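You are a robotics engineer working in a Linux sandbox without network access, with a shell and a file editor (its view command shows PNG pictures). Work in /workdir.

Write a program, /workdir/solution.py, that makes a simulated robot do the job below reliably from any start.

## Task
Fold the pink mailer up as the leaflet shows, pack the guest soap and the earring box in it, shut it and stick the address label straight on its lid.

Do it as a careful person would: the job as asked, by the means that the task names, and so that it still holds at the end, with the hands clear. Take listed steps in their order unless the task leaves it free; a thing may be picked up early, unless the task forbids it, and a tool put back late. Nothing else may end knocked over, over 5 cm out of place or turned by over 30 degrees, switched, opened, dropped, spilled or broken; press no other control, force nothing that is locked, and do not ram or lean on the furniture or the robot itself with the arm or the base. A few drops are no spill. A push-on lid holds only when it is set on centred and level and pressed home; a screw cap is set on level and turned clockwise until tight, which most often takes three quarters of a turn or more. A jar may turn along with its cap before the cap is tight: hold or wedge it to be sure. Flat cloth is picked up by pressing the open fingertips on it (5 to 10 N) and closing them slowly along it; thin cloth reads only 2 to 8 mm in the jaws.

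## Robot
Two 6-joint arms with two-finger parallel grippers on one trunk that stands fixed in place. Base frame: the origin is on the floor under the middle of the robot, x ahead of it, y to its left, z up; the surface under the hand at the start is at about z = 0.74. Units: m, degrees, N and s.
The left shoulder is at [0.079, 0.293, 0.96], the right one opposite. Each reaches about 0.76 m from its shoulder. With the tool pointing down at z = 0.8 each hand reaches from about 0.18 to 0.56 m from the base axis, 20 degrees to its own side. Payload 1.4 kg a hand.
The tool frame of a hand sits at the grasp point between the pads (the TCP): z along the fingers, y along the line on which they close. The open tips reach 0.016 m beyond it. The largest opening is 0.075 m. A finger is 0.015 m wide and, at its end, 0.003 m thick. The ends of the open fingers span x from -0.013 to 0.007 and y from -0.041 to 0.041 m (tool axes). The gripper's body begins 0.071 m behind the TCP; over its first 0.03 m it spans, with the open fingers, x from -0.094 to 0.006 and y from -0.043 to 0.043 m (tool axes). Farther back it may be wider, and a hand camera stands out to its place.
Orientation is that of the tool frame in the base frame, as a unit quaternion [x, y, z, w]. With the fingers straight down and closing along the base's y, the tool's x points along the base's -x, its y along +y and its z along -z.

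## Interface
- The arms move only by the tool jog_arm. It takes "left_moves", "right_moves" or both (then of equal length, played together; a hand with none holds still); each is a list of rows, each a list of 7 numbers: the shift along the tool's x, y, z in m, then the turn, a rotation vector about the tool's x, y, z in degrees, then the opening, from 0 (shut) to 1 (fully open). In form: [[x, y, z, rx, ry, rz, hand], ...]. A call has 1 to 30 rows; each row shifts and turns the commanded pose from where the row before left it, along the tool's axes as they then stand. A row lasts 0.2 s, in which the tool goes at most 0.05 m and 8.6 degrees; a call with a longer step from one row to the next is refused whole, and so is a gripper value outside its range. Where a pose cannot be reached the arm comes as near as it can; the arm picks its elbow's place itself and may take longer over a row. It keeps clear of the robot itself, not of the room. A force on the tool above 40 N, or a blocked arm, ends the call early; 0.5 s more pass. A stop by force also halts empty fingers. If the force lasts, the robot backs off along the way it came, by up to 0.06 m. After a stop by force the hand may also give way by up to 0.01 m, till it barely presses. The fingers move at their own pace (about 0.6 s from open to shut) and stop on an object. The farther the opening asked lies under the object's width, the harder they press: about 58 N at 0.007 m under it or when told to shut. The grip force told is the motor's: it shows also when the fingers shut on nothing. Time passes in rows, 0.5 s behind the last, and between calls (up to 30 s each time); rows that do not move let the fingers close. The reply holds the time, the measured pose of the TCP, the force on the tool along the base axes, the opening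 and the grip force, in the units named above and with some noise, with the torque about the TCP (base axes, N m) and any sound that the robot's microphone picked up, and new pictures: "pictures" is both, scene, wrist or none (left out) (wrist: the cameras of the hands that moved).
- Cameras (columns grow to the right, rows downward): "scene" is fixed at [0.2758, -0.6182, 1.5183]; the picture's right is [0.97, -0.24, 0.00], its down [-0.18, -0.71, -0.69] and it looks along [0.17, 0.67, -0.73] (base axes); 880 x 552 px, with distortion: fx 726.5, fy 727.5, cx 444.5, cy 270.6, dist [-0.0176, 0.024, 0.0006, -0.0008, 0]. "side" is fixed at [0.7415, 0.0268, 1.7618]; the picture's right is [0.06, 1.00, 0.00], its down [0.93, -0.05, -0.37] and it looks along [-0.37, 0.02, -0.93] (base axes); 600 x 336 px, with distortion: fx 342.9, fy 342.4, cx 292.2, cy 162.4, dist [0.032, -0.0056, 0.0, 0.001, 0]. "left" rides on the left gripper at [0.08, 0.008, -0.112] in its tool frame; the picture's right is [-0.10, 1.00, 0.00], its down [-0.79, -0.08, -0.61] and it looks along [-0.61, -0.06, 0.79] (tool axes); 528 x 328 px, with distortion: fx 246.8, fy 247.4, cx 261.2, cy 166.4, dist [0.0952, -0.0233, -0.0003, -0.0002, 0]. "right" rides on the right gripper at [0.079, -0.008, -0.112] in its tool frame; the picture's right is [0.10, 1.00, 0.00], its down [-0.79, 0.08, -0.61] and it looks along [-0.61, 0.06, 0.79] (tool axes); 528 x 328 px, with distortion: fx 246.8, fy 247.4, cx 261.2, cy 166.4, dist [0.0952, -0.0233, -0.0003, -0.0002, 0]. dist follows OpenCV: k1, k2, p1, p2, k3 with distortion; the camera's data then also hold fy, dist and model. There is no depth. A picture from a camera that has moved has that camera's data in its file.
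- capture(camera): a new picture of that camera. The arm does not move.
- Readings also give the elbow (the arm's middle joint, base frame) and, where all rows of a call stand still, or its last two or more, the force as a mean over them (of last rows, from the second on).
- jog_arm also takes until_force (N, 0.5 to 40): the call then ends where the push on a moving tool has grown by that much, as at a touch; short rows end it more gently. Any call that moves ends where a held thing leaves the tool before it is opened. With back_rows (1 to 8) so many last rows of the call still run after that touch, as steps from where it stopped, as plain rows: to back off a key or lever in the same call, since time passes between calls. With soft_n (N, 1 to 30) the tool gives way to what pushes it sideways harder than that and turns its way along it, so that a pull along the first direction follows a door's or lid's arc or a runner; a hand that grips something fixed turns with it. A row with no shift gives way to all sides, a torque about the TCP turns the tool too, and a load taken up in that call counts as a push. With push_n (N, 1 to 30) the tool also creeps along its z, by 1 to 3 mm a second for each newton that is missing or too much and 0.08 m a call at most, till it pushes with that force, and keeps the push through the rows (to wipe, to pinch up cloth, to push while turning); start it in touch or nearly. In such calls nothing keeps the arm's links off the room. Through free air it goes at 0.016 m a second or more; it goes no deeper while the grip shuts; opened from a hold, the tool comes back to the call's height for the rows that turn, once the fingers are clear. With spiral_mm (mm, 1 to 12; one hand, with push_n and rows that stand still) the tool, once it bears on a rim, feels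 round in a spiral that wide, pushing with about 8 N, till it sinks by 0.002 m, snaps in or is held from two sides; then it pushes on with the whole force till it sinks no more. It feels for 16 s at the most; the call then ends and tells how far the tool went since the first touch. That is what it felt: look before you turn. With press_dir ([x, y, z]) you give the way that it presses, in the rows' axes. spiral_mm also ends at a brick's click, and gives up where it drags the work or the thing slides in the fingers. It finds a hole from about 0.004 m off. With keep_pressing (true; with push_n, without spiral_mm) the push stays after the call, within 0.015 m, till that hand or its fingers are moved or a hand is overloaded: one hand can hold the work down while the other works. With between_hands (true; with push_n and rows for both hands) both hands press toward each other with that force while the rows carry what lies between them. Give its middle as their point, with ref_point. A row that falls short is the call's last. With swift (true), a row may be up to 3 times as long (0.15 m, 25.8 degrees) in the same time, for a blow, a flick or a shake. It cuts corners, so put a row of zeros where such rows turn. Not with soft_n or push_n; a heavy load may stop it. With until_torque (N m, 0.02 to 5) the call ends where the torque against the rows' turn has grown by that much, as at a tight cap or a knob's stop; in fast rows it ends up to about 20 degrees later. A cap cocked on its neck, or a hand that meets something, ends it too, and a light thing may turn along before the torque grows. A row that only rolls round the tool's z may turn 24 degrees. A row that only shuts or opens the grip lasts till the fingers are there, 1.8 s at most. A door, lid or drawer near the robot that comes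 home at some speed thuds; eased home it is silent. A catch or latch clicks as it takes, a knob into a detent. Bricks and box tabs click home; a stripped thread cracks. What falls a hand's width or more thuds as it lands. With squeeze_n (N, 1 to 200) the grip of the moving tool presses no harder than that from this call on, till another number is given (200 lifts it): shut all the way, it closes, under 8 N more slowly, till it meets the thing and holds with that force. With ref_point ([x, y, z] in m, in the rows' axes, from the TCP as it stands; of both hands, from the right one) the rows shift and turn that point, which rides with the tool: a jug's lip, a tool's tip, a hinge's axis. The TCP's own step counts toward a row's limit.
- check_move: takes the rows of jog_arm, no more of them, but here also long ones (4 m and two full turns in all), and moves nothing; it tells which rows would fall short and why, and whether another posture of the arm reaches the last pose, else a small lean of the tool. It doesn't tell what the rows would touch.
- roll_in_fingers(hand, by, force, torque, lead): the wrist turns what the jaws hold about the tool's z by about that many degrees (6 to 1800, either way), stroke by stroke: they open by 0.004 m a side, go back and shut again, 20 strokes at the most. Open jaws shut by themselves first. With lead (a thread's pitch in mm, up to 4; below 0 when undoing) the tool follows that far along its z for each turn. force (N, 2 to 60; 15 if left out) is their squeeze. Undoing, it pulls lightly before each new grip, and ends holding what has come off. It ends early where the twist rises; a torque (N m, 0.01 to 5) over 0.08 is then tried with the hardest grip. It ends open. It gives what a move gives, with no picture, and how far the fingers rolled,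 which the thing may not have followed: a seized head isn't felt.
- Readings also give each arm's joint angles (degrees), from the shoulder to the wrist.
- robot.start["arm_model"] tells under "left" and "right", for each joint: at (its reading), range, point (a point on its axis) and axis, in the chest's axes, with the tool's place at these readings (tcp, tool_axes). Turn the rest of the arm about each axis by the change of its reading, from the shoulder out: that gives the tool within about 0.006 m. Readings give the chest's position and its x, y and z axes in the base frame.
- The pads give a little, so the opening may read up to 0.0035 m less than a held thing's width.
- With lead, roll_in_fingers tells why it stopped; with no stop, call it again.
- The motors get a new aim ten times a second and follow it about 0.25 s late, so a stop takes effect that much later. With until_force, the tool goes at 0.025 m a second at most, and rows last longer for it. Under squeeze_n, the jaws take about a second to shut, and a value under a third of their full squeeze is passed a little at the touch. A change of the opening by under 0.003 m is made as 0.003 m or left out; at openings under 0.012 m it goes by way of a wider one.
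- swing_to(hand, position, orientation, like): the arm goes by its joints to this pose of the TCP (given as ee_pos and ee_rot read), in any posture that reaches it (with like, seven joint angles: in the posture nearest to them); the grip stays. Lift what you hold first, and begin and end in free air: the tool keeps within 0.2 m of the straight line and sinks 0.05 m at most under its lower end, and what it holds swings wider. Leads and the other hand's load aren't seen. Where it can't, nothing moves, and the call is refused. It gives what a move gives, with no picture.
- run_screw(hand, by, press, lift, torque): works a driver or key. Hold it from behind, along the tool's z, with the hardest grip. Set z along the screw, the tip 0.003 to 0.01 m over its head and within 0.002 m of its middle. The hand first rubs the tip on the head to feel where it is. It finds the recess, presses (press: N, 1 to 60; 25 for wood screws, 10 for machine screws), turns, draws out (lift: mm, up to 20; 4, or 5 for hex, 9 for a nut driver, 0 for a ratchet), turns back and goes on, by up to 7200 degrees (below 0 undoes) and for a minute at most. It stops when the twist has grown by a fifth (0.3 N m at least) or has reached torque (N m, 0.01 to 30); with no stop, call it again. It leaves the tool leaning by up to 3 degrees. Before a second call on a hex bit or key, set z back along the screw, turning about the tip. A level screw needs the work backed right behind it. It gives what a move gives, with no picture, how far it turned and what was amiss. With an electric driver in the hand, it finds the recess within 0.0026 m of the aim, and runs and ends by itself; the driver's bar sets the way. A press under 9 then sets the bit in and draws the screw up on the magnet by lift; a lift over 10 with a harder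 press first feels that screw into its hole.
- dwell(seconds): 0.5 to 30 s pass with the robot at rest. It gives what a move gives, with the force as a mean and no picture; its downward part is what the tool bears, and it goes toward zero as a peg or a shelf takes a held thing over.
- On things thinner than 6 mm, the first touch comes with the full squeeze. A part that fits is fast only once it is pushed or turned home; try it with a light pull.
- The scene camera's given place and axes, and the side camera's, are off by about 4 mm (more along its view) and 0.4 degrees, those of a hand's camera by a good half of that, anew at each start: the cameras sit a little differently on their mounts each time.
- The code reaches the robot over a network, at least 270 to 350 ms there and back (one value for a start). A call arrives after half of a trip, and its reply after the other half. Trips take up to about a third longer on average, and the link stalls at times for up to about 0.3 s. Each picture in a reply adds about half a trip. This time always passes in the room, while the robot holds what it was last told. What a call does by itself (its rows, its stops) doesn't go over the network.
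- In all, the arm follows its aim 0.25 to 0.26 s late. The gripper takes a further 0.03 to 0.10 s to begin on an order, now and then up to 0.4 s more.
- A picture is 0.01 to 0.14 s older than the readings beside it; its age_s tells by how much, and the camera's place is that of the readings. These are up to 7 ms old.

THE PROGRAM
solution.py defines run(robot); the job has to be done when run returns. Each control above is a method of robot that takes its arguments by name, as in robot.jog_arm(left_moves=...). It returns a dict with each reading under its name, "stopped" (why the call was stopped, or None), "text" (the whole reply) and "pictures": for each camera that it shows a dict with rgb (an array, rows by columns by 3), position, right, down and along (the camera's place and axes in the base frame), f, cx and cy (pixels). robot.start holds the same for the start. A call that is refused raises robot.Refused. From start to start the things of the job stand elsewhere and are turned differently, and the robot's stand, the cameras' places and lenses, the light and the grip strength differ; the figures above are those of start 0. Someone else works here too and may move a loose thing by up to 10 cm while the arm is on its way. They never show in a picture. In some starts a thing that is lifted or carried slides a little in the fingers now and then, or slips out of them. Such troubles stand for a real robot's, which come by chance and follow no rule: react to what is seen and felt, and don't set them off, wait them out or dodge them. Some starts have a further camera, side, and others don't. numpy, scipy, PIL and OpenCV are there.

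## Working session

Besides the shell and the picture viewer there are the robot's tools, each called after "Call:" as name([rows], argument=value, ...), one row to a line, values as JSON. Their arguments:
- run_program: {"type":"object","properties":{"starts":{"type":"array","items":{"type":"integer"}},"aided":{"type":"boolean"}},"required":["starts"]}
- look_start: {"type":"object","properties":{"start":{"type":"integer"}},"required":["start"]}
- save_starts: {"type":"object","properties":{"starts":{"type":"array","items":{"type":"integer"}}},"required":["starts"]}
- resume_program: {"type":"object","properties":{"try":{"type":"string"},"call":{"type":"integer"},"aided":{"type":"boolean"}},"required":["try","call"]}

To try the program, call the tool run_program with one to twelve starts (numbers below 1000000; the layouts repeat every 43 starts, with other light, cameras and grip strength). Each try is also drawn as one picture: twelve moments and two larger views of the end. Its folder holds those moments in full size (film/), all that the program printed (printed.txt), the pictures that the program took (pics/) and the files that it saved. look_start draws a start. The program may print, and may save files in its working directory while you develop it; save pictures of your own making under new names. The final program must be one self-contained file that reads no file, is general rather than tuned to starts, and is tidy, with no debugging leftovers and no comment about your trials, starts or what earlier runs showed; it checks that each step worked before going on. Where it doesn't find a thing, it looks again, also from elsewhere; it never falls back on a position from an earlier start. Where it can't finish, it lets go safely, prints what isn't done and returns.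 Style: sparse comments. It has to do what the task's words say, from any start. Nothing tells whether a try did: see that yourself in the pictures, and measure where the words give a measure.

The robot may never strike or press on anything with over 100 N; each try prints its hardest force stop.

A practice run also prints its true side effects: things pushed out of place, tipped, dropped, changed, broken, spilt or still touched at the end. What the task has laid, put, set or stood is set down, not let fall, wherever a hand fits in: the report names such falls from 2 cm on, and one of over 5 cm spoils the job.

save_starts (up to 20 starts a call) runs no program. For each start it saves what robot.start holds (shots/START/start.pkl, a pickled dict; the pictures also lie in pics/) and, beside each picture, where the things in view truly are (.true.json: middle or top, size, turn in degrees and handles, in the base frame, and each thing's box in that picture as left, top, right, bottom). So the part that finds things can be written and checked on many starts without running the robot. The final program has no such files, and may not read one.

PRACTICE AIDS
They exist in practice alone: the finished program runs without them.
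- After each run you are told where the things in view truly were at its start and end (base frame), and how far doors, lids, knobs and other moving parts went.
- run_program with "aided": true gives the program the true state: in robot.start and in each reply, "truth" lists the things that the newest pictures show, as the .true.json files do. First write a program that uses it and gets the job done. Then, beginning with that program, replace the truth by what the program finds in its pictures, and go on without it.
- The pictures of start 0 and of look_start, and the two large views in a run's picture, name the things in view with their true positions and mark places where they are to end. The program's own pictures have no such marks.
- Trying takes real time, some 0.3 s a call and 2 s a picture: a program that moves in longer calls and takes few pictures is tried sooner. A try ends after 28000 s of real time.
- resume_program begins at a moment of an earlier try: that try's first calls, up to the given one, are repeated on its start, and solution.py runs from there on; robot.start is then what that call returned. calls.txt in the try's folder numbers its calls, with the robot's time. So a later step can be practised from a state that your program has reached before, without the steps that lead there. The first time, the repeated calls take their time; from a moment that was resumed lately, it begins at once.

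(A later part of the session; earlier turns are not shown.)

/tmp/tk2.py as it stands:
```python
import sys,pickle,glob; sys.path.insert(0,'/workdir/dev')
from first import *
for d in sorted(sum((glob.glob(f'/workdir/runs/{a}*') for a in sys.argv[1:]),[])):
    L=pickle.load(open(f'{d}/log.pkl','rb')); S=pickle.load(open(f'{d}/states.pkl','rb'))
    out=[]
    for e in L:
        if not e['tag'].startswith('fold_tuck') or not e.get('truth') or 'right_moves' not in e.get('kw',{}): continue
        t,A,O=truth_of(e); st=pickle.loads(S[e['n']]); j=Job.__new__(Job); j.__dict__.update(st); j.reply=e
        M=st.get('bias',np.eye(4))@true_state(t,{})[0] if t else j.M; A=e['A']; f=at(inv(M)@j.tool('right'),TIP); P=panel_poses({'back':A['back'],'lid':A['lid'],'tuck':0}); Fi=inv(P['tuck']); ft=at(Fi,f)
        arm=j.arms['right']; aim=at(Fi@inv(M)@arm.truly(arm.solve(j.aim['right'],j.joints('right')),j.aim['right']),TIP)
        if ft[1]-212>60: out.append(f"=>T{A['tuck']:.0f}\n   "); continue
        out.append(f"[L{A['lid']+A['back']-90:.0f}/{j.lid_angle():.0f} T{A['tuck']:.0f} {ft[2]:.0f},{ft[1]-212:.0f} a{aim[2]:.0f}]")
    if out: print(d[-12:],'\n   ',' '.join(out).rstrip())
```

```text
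truly, at the start (base frame, m): pink mailer middle [0.487, 0.008, 0.741], turned 63.0 degrees; guest soap middle [0.56, 0.344, 0.749], turned -165.0 degrees; pink mailer inside top [0.484, 0.01, 0.743], turned 63.0 degrees; earring box middle [0.458, 0.271, 0.749], turned 21.0 degrees; address label middle [0.575, -0.396, 0.815], turned -116.0 degrees; pink mailer right lid wing middle [0.391, 0.175, 0.741], turned to 0.0 degrees (shut 90.0, open 0.0); pink mailer left back ear middle [0.364, -0.055, 0.741], turned to 0.0 degrees (shut 90.0, open 0.0); pink mailer lid middle [0.343, 0.082, 0.741], turned to -0.0 degrees (shut 90.0, open 0.0); pink mailer left lid wing middle [0.295, -0.01, 0.741], turned to 0.0 degrees (shut 90.0, open 0.0); pink mailer tuck flap middle [0.275, 0.118, 0.741], turned to -0.0 degrees (shut 90.0, open 0.0); pink mailer left wall top middle [0.415, -0.132, 0.741], turned to -0.0 degrees (shut 90.0, open 0.0); pink mailer left inner wall middle [0.4, -0.162, 0.741], turned to -0.0 degrees (shut 90.0, open 0.0); pink mailer left outer wall middle [0.43, -0.102, 0.741], turned to -0.0 degrees (shut 90.0, open 0.0); pink mailer right back ear middle [0.467, 0.145, 0.741], turned to 0.0 degrees (shut 90.0, open 0.0); pink mailer back wall middle [0.414, 0.046, 0.741], turned to -0.0 degrees (shut 90.0, open 0.0); pink mailer left front ear middle [0.507, -0.129, 0.741], turned to -0.0 degrees (shut 90.0, open 0.0)
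truly, at the end (base frame, m): pink mailer middle [0.46, 0.003, 0.741], turned -90.0 degrees; guest soap middle [0.461, 0.037, 0.752], turned -179.0 degrees; pink mailer inside top [0.464, 0.003, 0.743], turned -90.0 degrees; earring box middle [0.461, -0.025, 0.752], turned 89.0 degrees; address label middle [0.453, -0.018, 0.802], turned -90.0 degrees; pink mailer left wall top middle [0.46, 0.093, 0.803], turned to 82.2 degrees (shut 90.0, open 0.0); pink mailer right wall top middle [0.459, -0.088, 0.802], turned to 93.7 degrees (shut 90.0, open 0.0); pink mailer left front ear middle [0.431, 0.093, 0.771], turned to 89.5 degrees (shut 90.0, open 0.0); pink mailer right front ear middle [0.43, -0.087, 0.771], turned to 89.5 degrees (shut 90.0, open 0.0); pink mailer left outer wall middle [0.461, 0.096, 0.772], turned to 89.6 degrees (shut 90.0, open 0.0); pink mailer right outer wall middle [0.459, -0.091, 0.772], turned to 89.6 degrees (shut 90.0, open 0.0); pink mailer left inner wall middle [0.46, 0.089, 0.774], turned to 97.1 degrees (shut 90.0, open 0.0); pink mailer left lid wing middle [0.462, 0.08, 0.778], turned to 101.3 degrees (shut 90.0, open 0.0); pink mailer right inner wall middle [0.459, -0.084, 0.772], turned to 85.6 degrees (shut 90.0, open 0.0); pink mailer right lid wing middle [0.461, -0.074, 0.778], turned to 103.0 degrees (shut 90.0, open 0.0); pink mailer left back ear middle [0.489, 0.092, 0.77], turned to 89.5 degrees (shut 90.0, open 0.0)
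truly, parts that move: pink mailer right lid wing turns from 90 (shut) to 0 (open) degrees: 0 at the start, -0.9 to 172 on the way, 103 at the end; pink mailer left back ear turns from 90 (shut) to 0 (open) degrees: 0 at the start, 0 to 172 on the way, 89.5 at the end; pink mailer lid turns from 90 (shut) to 0 (open) degrees: -0 at the start, -9.3 to 91.5 on the way, 91.5 at the end; pink mailer left lid wing turns from 90 (shut) to 0 (open) degrees: 0 at the start, 0 to 172 on the way, 101.3 at the end; pink mailer tuck flap turns from 90 (shut) to 0 (open) degrees: -0 at the start, -0 to 122.2 on the way, 88.1 at the end; pink mailer left wall top turns from 90 (shut) to 0 (open) degrees: -0 at the start, -0.1 to 99.3 on the way, 82.2 at the end; pink mailer left inner wall turns from 90 (shut) to 0 (open) degrees: -0 at the start, -0 to 110.7 on the way, 97.1 at the end; pink mailer left outer wall turns from 90 (shut) to 0 (open) degrees: -0 at the start, -0 to 90.4 on the way, 89.6 at the end

start 210: the program ran to its end; ended at 733 s after 234 calls; force stops 0; side effects: none; picture: runs/061_start210/film.png
truly, at the start (base frame, m): pink mailer middle [0.406, -0.068, 0.741], turned -104.0 degrees; guest soap middle [0.48, 0.338, 0.749], turned 26.0 degrees; pink mailer inside top [0.41, -0.069, 0.743], turned -104.0 degrees; earring box middle [0.352, 0.186, 0.749], turned -13.0 degrees; address label middle [0.466, -0.411, 0.815], turned -104.0 degrees; pink mailer right front ear middle [0.3, -0.157, 0.741], turned to -0.0 degrees (shut 90.0, open 0.0); pink mailer right outer wall middle [0.375, -0.188, 0.741], turned to -0.0 degrees (shut 90.0, open 0.0); pink mailer front wall middle [0.327, -0.048, 0.741], turned to 0.0 degrees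 (shut 90.0, open 0.0); pink mailer right wall top middle [0.367, -0.221, 0.741], turned to -0.0 degrees (shut 90.0, open 0.0); pink mailer right inner wall middle [0.359, -0.253, 0.741], turned to -0.0 degrees (shut 90.0, open 0.0); pink mailer left front ear middle [0.357, 0.061, 0.741], turned to -0.0 degrees (shut 90.0, open 0.0); pink mailer right back ear middle [0.456, -0.197, 0.741], turned to 0.0 degrees (shut 90.0, open 0.0); pink mailer left wall top middle [0.446, 0.085, 0.741], turned to -0.0 degrees (shut 90.0, open 0.0); pink mailer left inner wall middle [0.454, 0.117, 0.741], turned to -0.0 degrees (shut 90.0, open 0.0); pink mailer left outer wall middle [0.437, 0.052, 0.741], turned to -0.0 degrees (shut 90.0, open 0.0); pink mailer back wall middle [0.486, -0.089, 0.741], turned to -0.0 degrees (shut 90.0, open 0.0)
truly, at the end (base frame, m): pink mailer middle [0.469, 0.004, 0.741], turned -75.0 degrees; guest soap middle [0.456, 0.041, 0.752], turned 16.0 degrees; pink mailer inside top [0.473, 0.005, 0.743], turned -75.0 degrees; earring box middle [0.474, -0.02, 0.752], turned 14.0 degrees; address label middle [0.474, -0.019, 0.802], turned -72.0 degrees; pink mailer left wall top middle [0.445, 0.091, 0.803], turned to 81.5 degrees (shut 90.0, open 0.0); pink mailer right wall top middle [0.493, -0.083, 0.802], turned to 93.6 degrees (shut 90.0, open 0.0); pink mailer left outer wall middle [0.445, 0.094, 0.772], turned to 89.6 degrees (shut 90.0, open 0.0); pink mailer left inner wall middle [0.446, 0.087, 0.774], turned to 97.7 degrees (shut 90.0, open 0.0); pink mailer left front ear middle [0.417, 0.083, 0.771], turned to 89.5 degrees (shut 90.0, open 0.0); pink mailer right front ear middle [0.465, -0.091, 0.771], turned to 89.6 degrees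 (shut 90.0, open 0.0); pink mailer left lid wing middle [0.45, 0.079, 0.778], turned to 101.2 degrees (shut 90.0, open 0.0); pink mailer left back ear middle [0.473, 0.098, 0.77], turned to 89.5 degrees (shut 90.0, open 0.0); pink mailer right outer wall middle [0.494, -0.086, 0.772], turned to 89.6 degrees (shut 90.0, open 0.0); pink mailer right lid wing middle [0.491, -0.07, 0.778], turned to 103.1 degrees (shut 90.0, open 0.0); pink mailer right inner wall middle [0.492, -0.08, 0.772], turned to 85.7 degrees (shut 90.0, open 0.0)
truly, parts that move: pink mailer right front ear turns from 90 (shut) to 0 (open) degrees: -0 at the start, -27.9 to 172 on the way, 89.6 at the end; pink mailer right outer wall turns from 90 (shut) to 0 (open) degrees: -0 at the start, -0 to 90.4 on the way, 89.6 at the end; pink mailer front wall turns from 90 (shut) to 0 (open) degrees: 0 at the start, 0 to 146.8 on the way, 89.3 at the end; pink mailer right wall top turns from 90 (shut) to 0 (open) degrees: -0 at the start, -0 to 99.1 on the way, 93.6 at the end; pink mailer right inner wall turns from 90 (shut) to 0 (open) degrees: -0 at the start, -0 to 109.6 on the way, 85.7 at the end; pink mailer left front ear turns from 90 (shut) to 0 (open) degrees: -0 at the start, -27.9 to 172 on the way, 89.5 at the end; pink mailer right back ear turns from 90 (shut) to 0 (open) degrees: 0 at the start, 0 to 172 on the way, 89.4 at the end; pink mailer left wall top turns from 90 (shut) to 0 (open) degrees: -0 at the start, -0.1 to 96.9 on the way, 81.5 at the end

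start 211: the program ran to its end; ended at 901 s after 284 calls; force stops 0; side effects: none; picture: runs/061_start211/film.png
truly, at the start (base frame, m): pink mailer middle [0.492, -0.055, 0.741], turned -133.0 degrees; guest soap middle [0.411, 0.201, 0.749], turned 150.0 degrees; pink mailer inside top [0.495, -0.057, 0.743], turned -133.0 degrees; earring box middle [0.448, 0.315, 0.749], turned -101.0 degrees; address label middle [0.414, -0.45, 0.815], turned -90.0 degrees; pink mailer right inner wall middle [0.362, -0.194, 0.741], turned to -0.0 degrees (shut 90.0, open 0.0); pink mailer right wall top middle [0.384, -0.17, 0.741], turned to -0.0 degrees (shut 90.0, open 0.0); pink mailer right outer wall middle [0.408, -0.145, 0.741], turned to -0.0 degrees (shut 90.0, open 0.0); pink mailer right front ear middle [0.357, -0.081, 0.741], turned to -0.0 degrees (shut 90.0, open 0.0); pink mailer right back ear middle [0.474, -0.192, 0.741], turned to 0.0 degrees (shut 90.0, open 0.0); pink mailer right lid wing middle [0.539, -0.242, 0.741], turned to 0.0 degrees (shut 90.0, open 0.0); pink mailer front wall middle [0.433, 0.001, 0.741], turned to 0.0 degrees (shut 90.0, open 0.0); pink mailer back wall middle [0.552, -0.111, 0.741], turned to -0.0 degrees (shut 90.0, open 0.0); label feeder middle [0.464, -0.45, 0.777], turned -90.0 degrees; pink mailer lid middle [0.611, -0.166, 0.741], turned to -0.0 degrees (shut 90.0, open 0.0); pink mailer left front ear middle [0.511, 0.083, 0.741], turned to -0.0 degrees (shut 90.0, open 0.0)
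truly, at the end (base frame, m): pink mailer middle [0.41, -0.007, 0.741], turned -42.0 degrees; guest soap middle [0.378, 0.015, 0.752], turned -131.0 degrees; earring box middle [0.429, -0.029, 0.752], turned -43.0 degrees; address label middle [0.425, -0.021, 0.802], turned -42.0 degrees; pink mailer left wall top middle [0.343, 0.053, 0.803], turned to 82.6 degrees (shut 90.0, open 0.0); pink mailer left back ear middle [0.362, 0.074, 0.77], turned to 89.5 degrees (shut 90.0, open 0.0); pink mailer left outer wall middle [0.341, 0.056, 0.772], turned to 89.6 degrees (shut 90.0, open 0.0); pink mailer left lid wing middle [0.353, 0.046, 0.778], turned to 100.8 degrees (shut 90.0, open 0.0); pink mailer left inner wall middle [0.346, 0.051, 0.774], turned to 96.7 degrees (shut 90.0, open 0.0); pink mailer front wall middle [0.376, -0.046, 0.772], turned to 89.2 degrees (shut 90.0, open 0.0); pink mailer left front ear middle [0.324, 0.031, 0.771], turned to 89.6 degrees (shut 90.0, open 0.0); pink mailer tuck flap middle [0.378, -0.043, 0.771], turned to 88.1 degrees (shut 90.0, open 0.0); pink mailer right wall top middle [0.478, -0.067, 0.802], turned to 93.8 degrees (shut 90.0, open 0.0); pink mailer right front ear middle [0.458, -0.089, 0.771], turned to 89.6 degrees (shut 90.0, open 0.0); pink mailer lid middle [0.411, -0.007, 0.8], turned to 91.5 degrees (shut 90.0, open 0.0); pink mailer back wall middle [0.444, 0.031, 0.772], turned to 91.2 degrees (shut 90.0, open 0.0)
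truly, parts that move: pink mailer right inner wall turns from 90 (shut) to 0 (open) degrees: -0 at the start, -0 to 111.7 on the way, 85.6 at the end; pink mailer right wall top turns from 90 (shut) to 0 (open) degrees: -0 at the start, -0.1 to 99 on the way, 93.8 at the end; pink mailer right outer wall turns from 90 (shut) to 0 (open) degrees: -0 at the start, -0 to 90.4 on the way, 89.6 at the end; pink mailer right front ear turns from 90 (shut) to 0 (open) degrees: -0 at the start, -25.2 to 172 on the way, 89.6 at the end; pink mailer right back ear turns from 90 (shut) to 0 (open) degrees: 0 at the start, 0 to 172 on the way, 89.5 at the end; pink mailer right lid wing turns from 90 (shut) to 0 (open) degrees: 0 at the start, 0 to 172 on the way, 103.1 at the end; pink mailer front wall turns from 90 (shut) to 0 (open) degrees: 0 at the start, -0.1 to 145.4 on the way, 89.2 at the end; pink mailer back wall turns from 90 (shut) to 0 (open) degrees: -0 at the start, -0 to 91.3 on the way, 91.2 at the end

start 212: the program ran to its end; ended at 947 s after 306 calls; force stops 1, the hardest at 43 N; side effects: none; picture: runs/061_start212/film.png
truly, at the start (base frame, m): pink mailer middle [0.54, 0.017, 0.741], turned 78.0 degrees; guest soap middle [0.435, 0.283, 0.749], turned 57.0 degrees; pink mailer inside top [0.537, 0.018, 0.743], turned 78.0 degrees; earring box middle [0.432, 0.398, 0.749], turned -35.0 degrees; address label middle [0.473, -0.288, 0.815], turned -75.0 degrees; pink mailer left lid wing middle [0.36, -0.052, 0.741], turned to 0.0 degrees (shut 90.0, open 0.0); pink mailer tuck flap middle [0.306, 0.066, 0.741], turned to -0.0 degrees (shut 90.0, open 0.0); pink mailer lid middle [0.382, 0.05, 0.741], turned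 to -0.0 degrees (shut 90.0, open 0.0); pink mailer left back ear middle [0.438, -0.077, 0.741], turned to 0.0 degrees (shut 90.0, open 0.0); pink mailer back wall middle [0.46, 0.034, 0.741], turned to -0.0 degrees (shut 90.0, open 0.0); pink mailer left outer wall middle [0.515, -0.105, 0.741], turned to -0.0 degrees (shut 90.0, open 0.0); pink mailer left wall top middle [0.508, -0.138, 0.741], turned to -0.0 degrees (shut 90.0, open 0.0); pink mailer right lid wing middle [0.403, 0.152, 0.741], turned to 0.0 degrees (shut 90.0, open 0.0); pink mailer left inner wall middle [0.501, -0.17, 0.741], turned to -0.0 degrees (shut 90.0, open 0.0); pink mailer right back ear middle [0.485, 0.143, 0.741], turned to 0.0 degrees (shut 90.0, open 0.0); label feeder middle [0.522, -0.275, 0.777], turned -75.0 degrees
truly, at the end (base frame, m): pink mailer middle [0.43, -0.002, 0.741], turned -42.0 degrees; guest soap middle [0.4, 0.019, 0.752], turned 48.0 degrees; pink mailer inside top [0.433, 0.001, 0.743], turned -42.0 degrees; earring box middle [0.446, -0.026, 0.752], turned 48.0 degrees; address label middle [0.445, -0.016, 0.802], turned -43.0 degrees; pink mailer left wall top middle [0.363, 0.058, 0.803], turned to 83.0 degrees (shut 90.0, open 0.0); pink mailer left back ear middle [0.382, 0.079, 0.77], turned to 89.5 degrees (shut 90.0, open 0.0); pink mailer left outer wall middle [0.361, 0.06, 0.772], turned to 89.6 degrees (shut 90.0, open 0.0); pink mailer left lid wing middle [0.373, 0.051, 0.778], turned to 101.1 degrees (shut 90.0, open 0.0); pink mailer left inner wall middle [0.366, 0.056, 0.774], turned to 96.2 degrees (shut 90.0, open 0.0); pink mailer left front ear middle [0.344, 0.036, 0.771], turned to 89.5 degrees (shut 90.0, open 0.0); pink mailer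 front wall middle [0.395, -0.041, 0.772], turned to 89.3 degrees (shut 90.0, open 0.0); pink mailer tuck flap middle [0.397, -0.038, 0.771], turned to 88.1 degrees (shut 90.0, open 0.0); pink mailer right wall top middle [0.497, -0.063, 0.802], turned to 93.2 degrees (shut 90.0, open 0.0); pink mailer right front ear middle [0.477, -0.084, 0.771], turned to 89.5 degrees (shut 90.0, open 0.0); pink mailer lid middle [0.43, -0.002, 0.8], turned to 91.5 degrees (shut 90.0, open 0.0)
truly, parts that move: pink mailer left lid wing turns from 90 (shut) to 0 (open) degrees: 0 at the start, -1.3 to 172 on the way, 101.1 at the end; pink mailer tuck flap turns from 90 (shut) to 0 (open) degrees: -0 at the start, -0 to 117.5 on the way, 88.1 at the end; pink mailer lid turns from 90 (shut) to 0 (open) degrees: -0 at the start, -2.4 to 91.5 on the way, 91.5 at the end; pink mailer left back ear turns from 90 (shut) to 0 (open) degrees: 0 at the start, 0 to 172 on the way, 89.5 at the end; pink mailer back wall turns from 90 (shut) to 0 (open) degrees: -0 at the start, -0 to 92.7 on the way, 91.2 at the end; pink mailer left outer wall turns from 90 (shut) to 0 (open) degrees: -0 at the start, -0 to 90.4 on the way, 89.6 at the end; pink mailer left wall top turns from 90 (shut) to 0 (open) degrees: -0 at the start, -0.1 to 98.5 on the way, 83 at the end; pink mailer right lid wing turns from 90 (shut) to 0 (open) degrees: 0 at the start, -0.6 to 172 on the way, 103 at the end
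```

```bash
cd /workdir; for d in runs/061_*; do echo == ${d: -3}; grep -E "TROUBLE|FAILED|Error" $d/log.txt | cut -c1-190 | uniq -c; done; python3 /tmp/tk2.py 061 | cut -c1-200 | paste - - | cut -c5-; python3 dev/show.py 061_start202 | sed -n '/fold_tuck/,/take_label/p' | sed 's/soap([^)]*) //; s/box([^)]*) //' | cut -c1-170
```

```text
== 201
== 202
      1 TROUBLE a wing did not fold ['fold_wings:783', 'hold_lid:697', 'fold_wing:775']
== 203
      1 TROUBLE a wing did not fold ['fold_wings:785', 'fold_wing:775']
      2 TROUBLE the finger missed the tuck flap ['close_lid:892', 'shut_lid:842']
== 204
      1 TROUBLE the label is not where it was ['apply_label:1378', 'take_label:1317']
== 205
      1 TROUBLE close lid failed: it did not take ['shut:1267', 'until:1197']
      1 ## FAILED shut
      1 TROUBLE close lid failed: it did not take ['shut:1267', 'until:1197']
      1 ## FAILED shut
== 206
      2 TROUBLE the mailer is not to be seen ['bring_blank:1129', 'slide:1085', 'watch:250', 'locate:43']
      1 TROUBLE bring blank failed: the mailer is not to be seen ['arrange:1226', 'until:1197']
      1 ## FAILED arrange
      1 TROUBLE the label is 15 mm off and turned by -4 degrees ['label:1387']
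      1 ## FAILED label
== 207
      1 TROUBLE stopped in row 30 (right hand): the force on the tool passed its limit at 40 N (the readings are from after th ['fold_front_ear:493', 'run:262', 'play:860']
      1 TROUBLE stopped in row 2 (right hand): the force on the tool passed its limit at 40 N (the readings are from after the ['close_lid:892', 'shut_lid:857', 'run:262', 'play:860']
== 208
      1 TROUBLE row 5 (row 5: the arm would meet the other arm; short by 0.029 m and 6.0 degrees) ['apply_label:1379', 'lay_label:1341', 'watch:249', 'run:262']
      1 TROUBLE row 11 (row 11: the arm would meet the other arm; short by 0.022 m and 7.0 degrees) ['apply_label:1379', 'lay_label:1340', 'run:262', 'play:860']
      1 TROUBLE row 11 (row 11: the arm would meet the other arm; short by 0.023 m and 7.0 degrees) ['apply_label:1379', 'lay_label:1340', 'run:262', 'play:860']
      1 TROUBLE apply label failed: row 11 (row 11: the arm would meet the other arm; short by 0.023 m and 7.0 degrees) ['label:1384', 'until:1197']
      1 ## FAILED label
      1 TROUBLE row 11 (row 11: the arm would meet the other arm; short by 0.025 m and 8.0 degrees) ['apply_label:1379', 'lay_label:1340', 'run:262', 'play:860']
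      2 TROUBLE row 11 (row 11: the arm would meet the other arm; short by 0.024 m and 8.0 degrees) ['apply_label:1379', 'lay_label:1340', 'run:262', 'play:860']
      1 TROUBLE apply label failed: row 11 (row 11: the arm would meet the other arm; short by 0.024 m and 8.0 degrees) ['label:1384', 'until:1197']
      1 ## FAILED label
== 209
== 210
== 211
      1 TROUBLE the front wall did not come up ['fold_front:444']
== 212
      1 TROUBLE stopped in row 14 (left hand): the force on the tool passed its limit at 43 N (the readings are from after the ['fold_front:429', 'run:262', 'play:860']
start201 	    [L3/-0 T43 23,28 a48] [L2/-0 T78 33,14 a43] [L1/-0 T114 42,-9 a38] =>T61
start202 	    [L3/3 T64 37,26 a54] [L2/3 T95 50,5 a50] [L1/3 T121 38,-11 a32] =>T64
start203 	    [L4/1 T26 12,22 a46] [L4/1 T28 13,24 a46] [L4/1 T27 7,13 a35] [L4/1 T32 1,-0 a29] =>T14
[L2/0 T32 13,22 a45] [L2/0 T39 17,23 a46] [L2/0 T30 6,12 a36] [L2/0 T34 2,2 a31] =>T18	    [L2/-2 T39 16,24 a40] [L2/-2 T31 8,14 a35] [L2/-2 T33 2,2 a31] =>T19
[L2/-1 T43 17,23 a41] [L2/-1 T45 12,14 a37] [L2/-1 T34 2,2 a33] =>T22	    [L1/-1 T50 20,22 a41] [L1/-1 T76 20,11 a37] [L1/-1 T119 37,-13 a35] =>T63
start204 	    [L3/-0 T31 17,26 a47] [L2/-0 T29 10,16 a37] [L2/-0 T34 4,2 a32] =>T15
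[L2/-0 T46 24,26 a45] [L2/-0 T85 33,10 a39] [L0/-0 T120 38,-12 a31] =>T64	061_start205 
[L4/2 T29 19,28 a49] [L3/2 T30 12,17 a39] [L3/2 T34 7,4 a35] =>T15	    [L4/3 T49 27,26 a49] [L4/3 T82 33,11 a43] [L3/3 T117 42,-11 a39] =>T62
start206 	    [L3/0 T26 16,25 a48] [L3/0 T38 23,26 a52] [L2/0 T73 27,14 a41] [L1/0 T117 46,-13 a40] =>T63
start207 	    [L2/0 T28 13,26 a46] [L3/0 T55 26,23 a50] [L2/0 T86 33,9 a41] [L1/0 T119 39,-13 a36] =>T63
start208 	    [L4/0 T29 13,26 a45] [L3/0 T71 35,22 a49] [L2/0 T95 45,4 a43] [L1/0 T122 36,-14 a28] =>T65
start209 	    [L4/3 T29 16,25 a49] [L4/3 T57 28,23 a51] [L2/3 T94 41,4 a45] [L1/3 T122 39,-15 a34] =>T65
start210 	    [L4/1 T39 23,28 a53] [L3/1 T71 28,16 a44] [L1/1 T116 47,-12 a44] =>T62
start211 	    [L4/2 T57 32,23 a52] [L2/2 T89 44,7 a47] [L1/2 T118 40,-13 a34] =>T63
start212 	    [L4/0 T31 17,27 a49] [L3/0 T29 10,18 a40] [L3/0 T34 5,4 a35] =>T14
[L3/1 T45 24,26 a48] [L3/1 T81 31,12 a42] [L2/1 T118 40,-11 a37] =>T62	
151 504s fold_tuck:738 l[-62 55 106] F[-3 -1 0] w2 r[21 10 185] F[1 0 4] w0 M(13,12,-5) L=3 LWg=2 T=64
152 506s fold_tuck:744 l[-61 56 106] F[-1 4 -1] w2 r[27 4 164] F[-1 0 5] w0 M(15,15,-3) T=95
153 508s fold_tuck:747 l[-62 53 106] F[1 2 0] w2 r[28 16 149] F[0 -1 4] w0 M(14,13,-2) L=1 T=121
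154 511s fold_tuck:749 l[-62 53 106] F[0 -1 0] w2 r[23 2 236] F[0 0 -3] w0 M(14,12,-2) T=64
155 515s leave:720 l[-146 54 150] F[0 2 -2] w44 M(14,12,-2) 
156 518s retreat:299 M(14,12,-2)  | seeF 0.80 0.7s [ 0 -1  0]
157 524s watch:249 l[-63 51 106] F[0 -5 0] w2 M(10,12,-2)  | see 0.91 0.0s [-2  1  0]
159 532s fold_wing:765 l[-62 49 106] F[-1 0 -2] w2 r[61 41 110] F[1 -4 1] w48 M(10,11,-1) RWg=125
160 535s fold_wing:767 l[-64 50 106] F[-5 -2 1] w2 r[52 46 108] F[7 1 2] w5 M(6,11,-2) RWg=172
161 538s leave:720 l[-146 48 150] F[0 0 -1] w43 M(1,13,-4) B=91 LWg=-2 | see 0.65 0.1s [-6  3  2]
164 543s fold_wing:765 l[-127 94 121] F[-2 -1 0] w0 r[52 43 108] F[1 -1 1] w5 M(3,10,-5) STOP row 9 (left hand): the held thing left the tool; the commanded p LWg=-34
165 547s fold_wing:765 l[-66 60 107] F[-2 6 1] w47 r[47 20 108] F[2 -2 -2] w5 M(1,-28,3) L=-2 LWg=-140
166 550s fold_wing:767 l[-57 55 102] F[-5 -1 1] w0 r[48 28 109] F[5 -8 0] w5 M(3,-15,0) 
167 553s leave:720 l[-150 29 107] F[0 4 0] w52 M(0,-0,-2,t1) L=2 LWg=-81
168 559s fold_wing:765 l[-64 47 104] F[-3 -3 1] w48 r[48 42 111] F[5 -5 0] w5 M(2,9,-5,t1) LWg=-140
169 562s fold_wing:767 l[-60 52 102] F[-8 0 3] w21 r[51 37 108] F[7 -3 0] w5 M(2,3,-5) 
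170 566s leave:720 r[151 34 112] F[0 4 -1] w53 M(12,-21,-24,t2) RWg=104
173 571s locate:234 l[-49 42 105] F[0 -1 -1] w8 r[151 34 114] F[-1 2 -1] w53 M(12,-21,-24,t2)  | see 0.84 0.2s [ 0 -1  0] LWg:175/-140 RWg:93/104
176 576s leave:720 l[-147 30 109] F[-3 6 0] w52 M(22,20,-12) L=0 LWg=-84
177 580s retreat:299 l[-124 -149 196] F[-1 0 -1] w0 M(22,20,-12) F=90
178 581s settle:869 l[-125 -148 196] F[-2 3 1] w0 r[191 18 198] F[-1 3 0] w0 M(22,20,-12) 
179 582s settle:869 l[-126 -147 195] F[-1 3 1] w0 r[191 18 199] F[-1 0 -1] w0 M(22,20,-12)  | seeF 0.83 0.7s [-1 -1  1]
182 587s slide:1072 l[-102 -6 53] F[-8 0 3] w0 r[94 -20 53] F[8 -1 5] w0 M(2,28,-9) 
183 590s watch:249 l[-96 4 56] F[-6 6 5] w0 r[99 -18 51] F[8 -6 7] w0 M(13,33,-12) LBE=91 | see 0.62 0.0s [ 2 -5  2]
184 592s watch:249 l[-95 5 55] F[-6 7 4] w0 r[100 -19 52] F[8 -6 3] w0 M(16,33,-13) 
185 596s locate:234 l[-95 5 55] F[-7 6 4] w0 r[100 -18 52] F[8 -5 3] w0 M(16,33,-13)  | see 0.58 0.3s [ 0 -6  3]
188 600s slide:1091 l[-113 -29 46] F[1 3 -1] w0 r[115 -22 51] F[-3 2 -1] w0 M(9,18,-5) LBE=89
189 602s retreat:299 l[-161 -109 192] F[0 -1 -1] w0 M(9,18,-5)  | seeF 0.82 0.0s [ 0 -1  1]
190 606s slide:1072 l[-102 -15 49] F[-9 -8 7] w0 r[98 -19 53] F[7 -3 10] w0 M(8,18,-4) 
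191 609s watch:249 l[-101 -4 51] F[-6 6 4] w0 r[98 -15 53] F[5 3 6] w0 M(10,25,-6) LBE=91 | see 0.72 0.0s [ 0 -4  1]
192 611s slide:1091 l[-115 -23 45] F[2 3 -2] w0 r[115 -22 50] F[-3 3 -2] w0 M(8,13,-3) LBE=89
193 614s retreat:299 l[-169 -96 194] F[1 0 -2] w0 M(8,13,-3)  | seeF 0.76 0.0s [ 0 -1  1] LWg:7/-83
194 622s fold_wing:765 r[61 48 115] F[1 0 2] w47 M(6,16,0) RWg=119
195 624s fold_wing:767 r[51 49 111] F[2 -4 2] w4 M(-9,14,-5) RWg=172
196 628s leave:720 r[151 37 115] F[-1 3 0] w53 M(-9,16,-4) RWg=104
197 635s fold_wing:765 r[58 48 115] F[0 2 1] w47 M(-9,16,-4) 
198 638s fold_wing:767 r[50 50 112] F[2 -3 2] w0 M(-24,12,-5) 
199 642s leave:720 r[151 35 115] F[0 4 0] w53 M(-23,1,-11) L=2
TROUBLE a wing did not fold ['fold_wings:783', 'hold_lid:697', 'fold_wing:775']
200 645s retreat:299 M(-23,1,-11)  | seeF 0.76 0.7s [0 0 1] LWg:13/-83
201 650s slide:1072 l[-96 -12 50] F[-6 -1 5] w0 r[106 -21 50] F[11 -3 12] w0 M(13,19,-3) LI=96 LT=83
202 652s watch:249 l[-97 -6 51] F[-8 4 7] w0 r[103 -19 49] F[3 1 4] w0 M(12,21,-4) LBE=91 | see 0.75 0.0s [ 0 -2  1]
203 655s slide:1091 l[-114 -20 46] F[2 4 -2] w0 r[118 -26 50] F[-2 3 -1] w0 M(11,13,-2) LBE=89
204 658s retreat:299 M(11,13,-2)  | seeF 0.77 0.0s [-2 -2  0] LWg:4/-83
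205 665s fold_wing:765 r[60 48 112] F[0 0 1] w48 M(6,16,1) L=0 RWg=120
206 668s fold_wing:767 r[50 50 110] F[1 -4 1] w4 M(-8,15,-5) RWg=172
207 674s fold_wing:765 l[-68 54 104] F[-4 -5 0] w49 r[50 47 110] F[4 -5 0] w4 M(-7,12,-5) LWg=-140
208 677s fold_wing:767 l[-64 61 102] F[-10 0 2] w23 r[51 44 110] F[7 -1 3] w4 M(-7,9,-5) 
209 681s leave:720 r[151 35 113] F[0 4 -1] w53 M(10,-14,-25,t2) RWg=103 T=62
212 686s locate:234 l[-50 50 106] F[0 -1 -1] w6 r[152 35 113] F[0 3 -1] w53 M(10,-14,-25,t2)  | see 0.78 0.4s [ 1 -1  1] LWg:175/-140 RWg:93/103
215 692s leave:720 l[-150 36 110] F[-3 6 -1] w52 M(19,23,-13) LWg=-84
216 695s retreat:299 l[-120 -153 193] F[-1 3 1] w0 M(19,23,-13)  | seeF 0.81 0.8s [-2 -1  1]
217 700s slide:1072 l[-103 -4 53] F[-8 0 4] w0 r[94 -21 52] F[8 -1 5] w0 M(1,26,-8) 
218 703s watch:249 l[-98 1 54] F[-4 5 5] w0 r[99 -18 52] F[9 -5 5] w0 M(10,30,-9)  | see 0.68 0.0s [ 2 -1  0]
219 705s watch:249 l[-97 1 55] F[-6 6 6] w0 r[100 -19 51] F[9 -9 6] w0 M(13,29,-9) 
220 709s locate:234 l[-97 1 55] F[-6 6 5] w0 r[100 -18 51] F[9 -7 6] w0 M(13,29,-9)  | see 0.59 0.2s [-1 -5  1]
223 713s slide:1091 l[-112 -25 48] F[1 3 -1] w0 r[117 -25 48] F[-3 3 -1] w0 M(9,14,-3) 
224 716s retreat:299 l[-165 -104 193] F[1 -1 -2] w0 M(9,14,-3) T=66 | seeF 0.75 0.0s [-1  0  1]
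225 721s watch:249 l[-164 -105 195] F[0 -3 0] w0 r[88 -26 79] F[3 -3 1] w0 M(10,10,-3)  | see 0.76 0.0s [-2 -2  1]
226 723s pin_wall:798 r[83 -26 67] F[4 -2 11] w0 M(5,13,-2) RI=96 RT=83
227 725s pin_wall:799 r[84 -27 64] F[4 -1 16] w0 M(5,13,-2) RI=85 RT=94
228 730s watch:249 l[31 32 139] F[1 5 4] w56 M(4,13,-2) L=5 T=116 | see 0.75 0.4s [ 1 -1  1] RT:81/94 RI:99/85 LWg:100/-83
230 734s shut_lid:846 l[32 6 116] F[1 4 4] w56 r[87 -30 64] F[4 1 19] w0 M(7,11,-2) L=26
231 741s shut_lid:852 l[34 -25 76] F[-2 -4 6] w42 r[86 -29 64] F[5 1 19] w0 M(7,12,-2) L=69
232 747s shut_lid:857 l[35 -33 67] F[0 1 5] w62 r[85 -29 64] F[5 1 20] w0 M(7,15,-3) L=87 T=93
233 756s shut_lid:858 l[36 -33 67] F[0 1 4] w62 r[85 -29 64] F[4 0 20] w0 M(7,15,-3) 
234 759s shut_lid:860 l[-7 -57 173] F[0 0 -2] w62 M(7,15,-3) 
235 762s shut_lid:861 r[101 -22 84] F[-2 4 -1] w0 M(7,15,-3) 
236 766s retreat:299 l[-158 -106 195] F[0 4 1] w0 M(7,15,-3)  | seeF 0.72 0.2s [ 4 -1  1] LWg:100/-83 RT:81/94 RI:99/85
237 769s press_lid:867 l[-48 -32 89] F[0 -1 1] w0 r[48 -34 93] F[0 0 2] w0 M(4,12,-2) 
238 772s press_lid:871 l[-50 -34 64] F[0 0 3] w0 r[52 -38 66] F[4 -4 5] w0 M(4,12,-2) L=92
239 774s press_lid:872 l[-52 -36 61] F[1 -4 9] w0 r[53 -40 64] F[2 -2 14] w0 M(4,12,-2) 
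240 796s press_lid:873 l[-52 -36 61] F[1 -1 10] w0 r[53 -40 64] F[1 -1 13] w0 M(4,12,-2) 
241 798s press_lid:876 l[-49 -32 115] F[-1 1 -3] w0 r[50 -37 119] F[0 0 -2] w0 M(4,12,-2) 
242 801s retreat:299 l[-159 -108 194] F[-1 3 -1] w0 M(4,12,-2)  | seeF 0.74 0.2s [ 4 -2  1] LWg:100/-83 RT:81/94 RI:99/85
## shut 801s [424.3   4.4] -103
243 805s slide:1072 l[-102 -3 49] F[-8 -2 9] w0 r[96 -3 53] F[9 -4 5] w0 M(5,12,-2) LWg=-106
244 808s watch:249 l[-98 9 50] F[-7 8 9] w0 r[98 -5 53] F[7 -8 7] w0 M(12,12,-6) LBE=91 LWg=-104 | see 0.72 0.0s [ 0 -3  0] RT:81/94 LWg:100/-104 RI:99/86
245 810s watch:249 l[-98 3 49] F[-3 5 9] w0 r[100 11 54] F[4 -7 2] w0 M(16,10,1)  | see 0.75 0.0s [-1 -1  1] RT:81/94 LWg:100/-105 RI:99/86
246 813s watch:249 l[-98 -3 48] F[-1 4 5] w0 r[100 14 55] F[2 -6 3] w0 M(17,7,4)  | see 0.81 0.0s [-3  0  1] RT:81/94 LWg:100/-103 RI:99/86
247 815s slide:1091 l[-118 1 45] F[4 -1 -1] w0 r[116 -5 52] F[-4 -7 1] w0 M(15,-3,-1) LWg=-87
248 818s retreat:299 l[-167 103 193] F[1 0 -2] w0 r[51 -190 197] F[2 2 0] w0 M(15,-3,-1) LWg=-84 T=88 | seeF 0.75 0.0s [-1  0  0] LWg:100/-84 RT:81/94
249 822s take_label:1312 l[-249 226 170] F[0 1 2] w75 r[198 -459 142] F[-4 1 0] w0 M(13,-3,-2)  | find label 0.88 [-2  3  1]
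```

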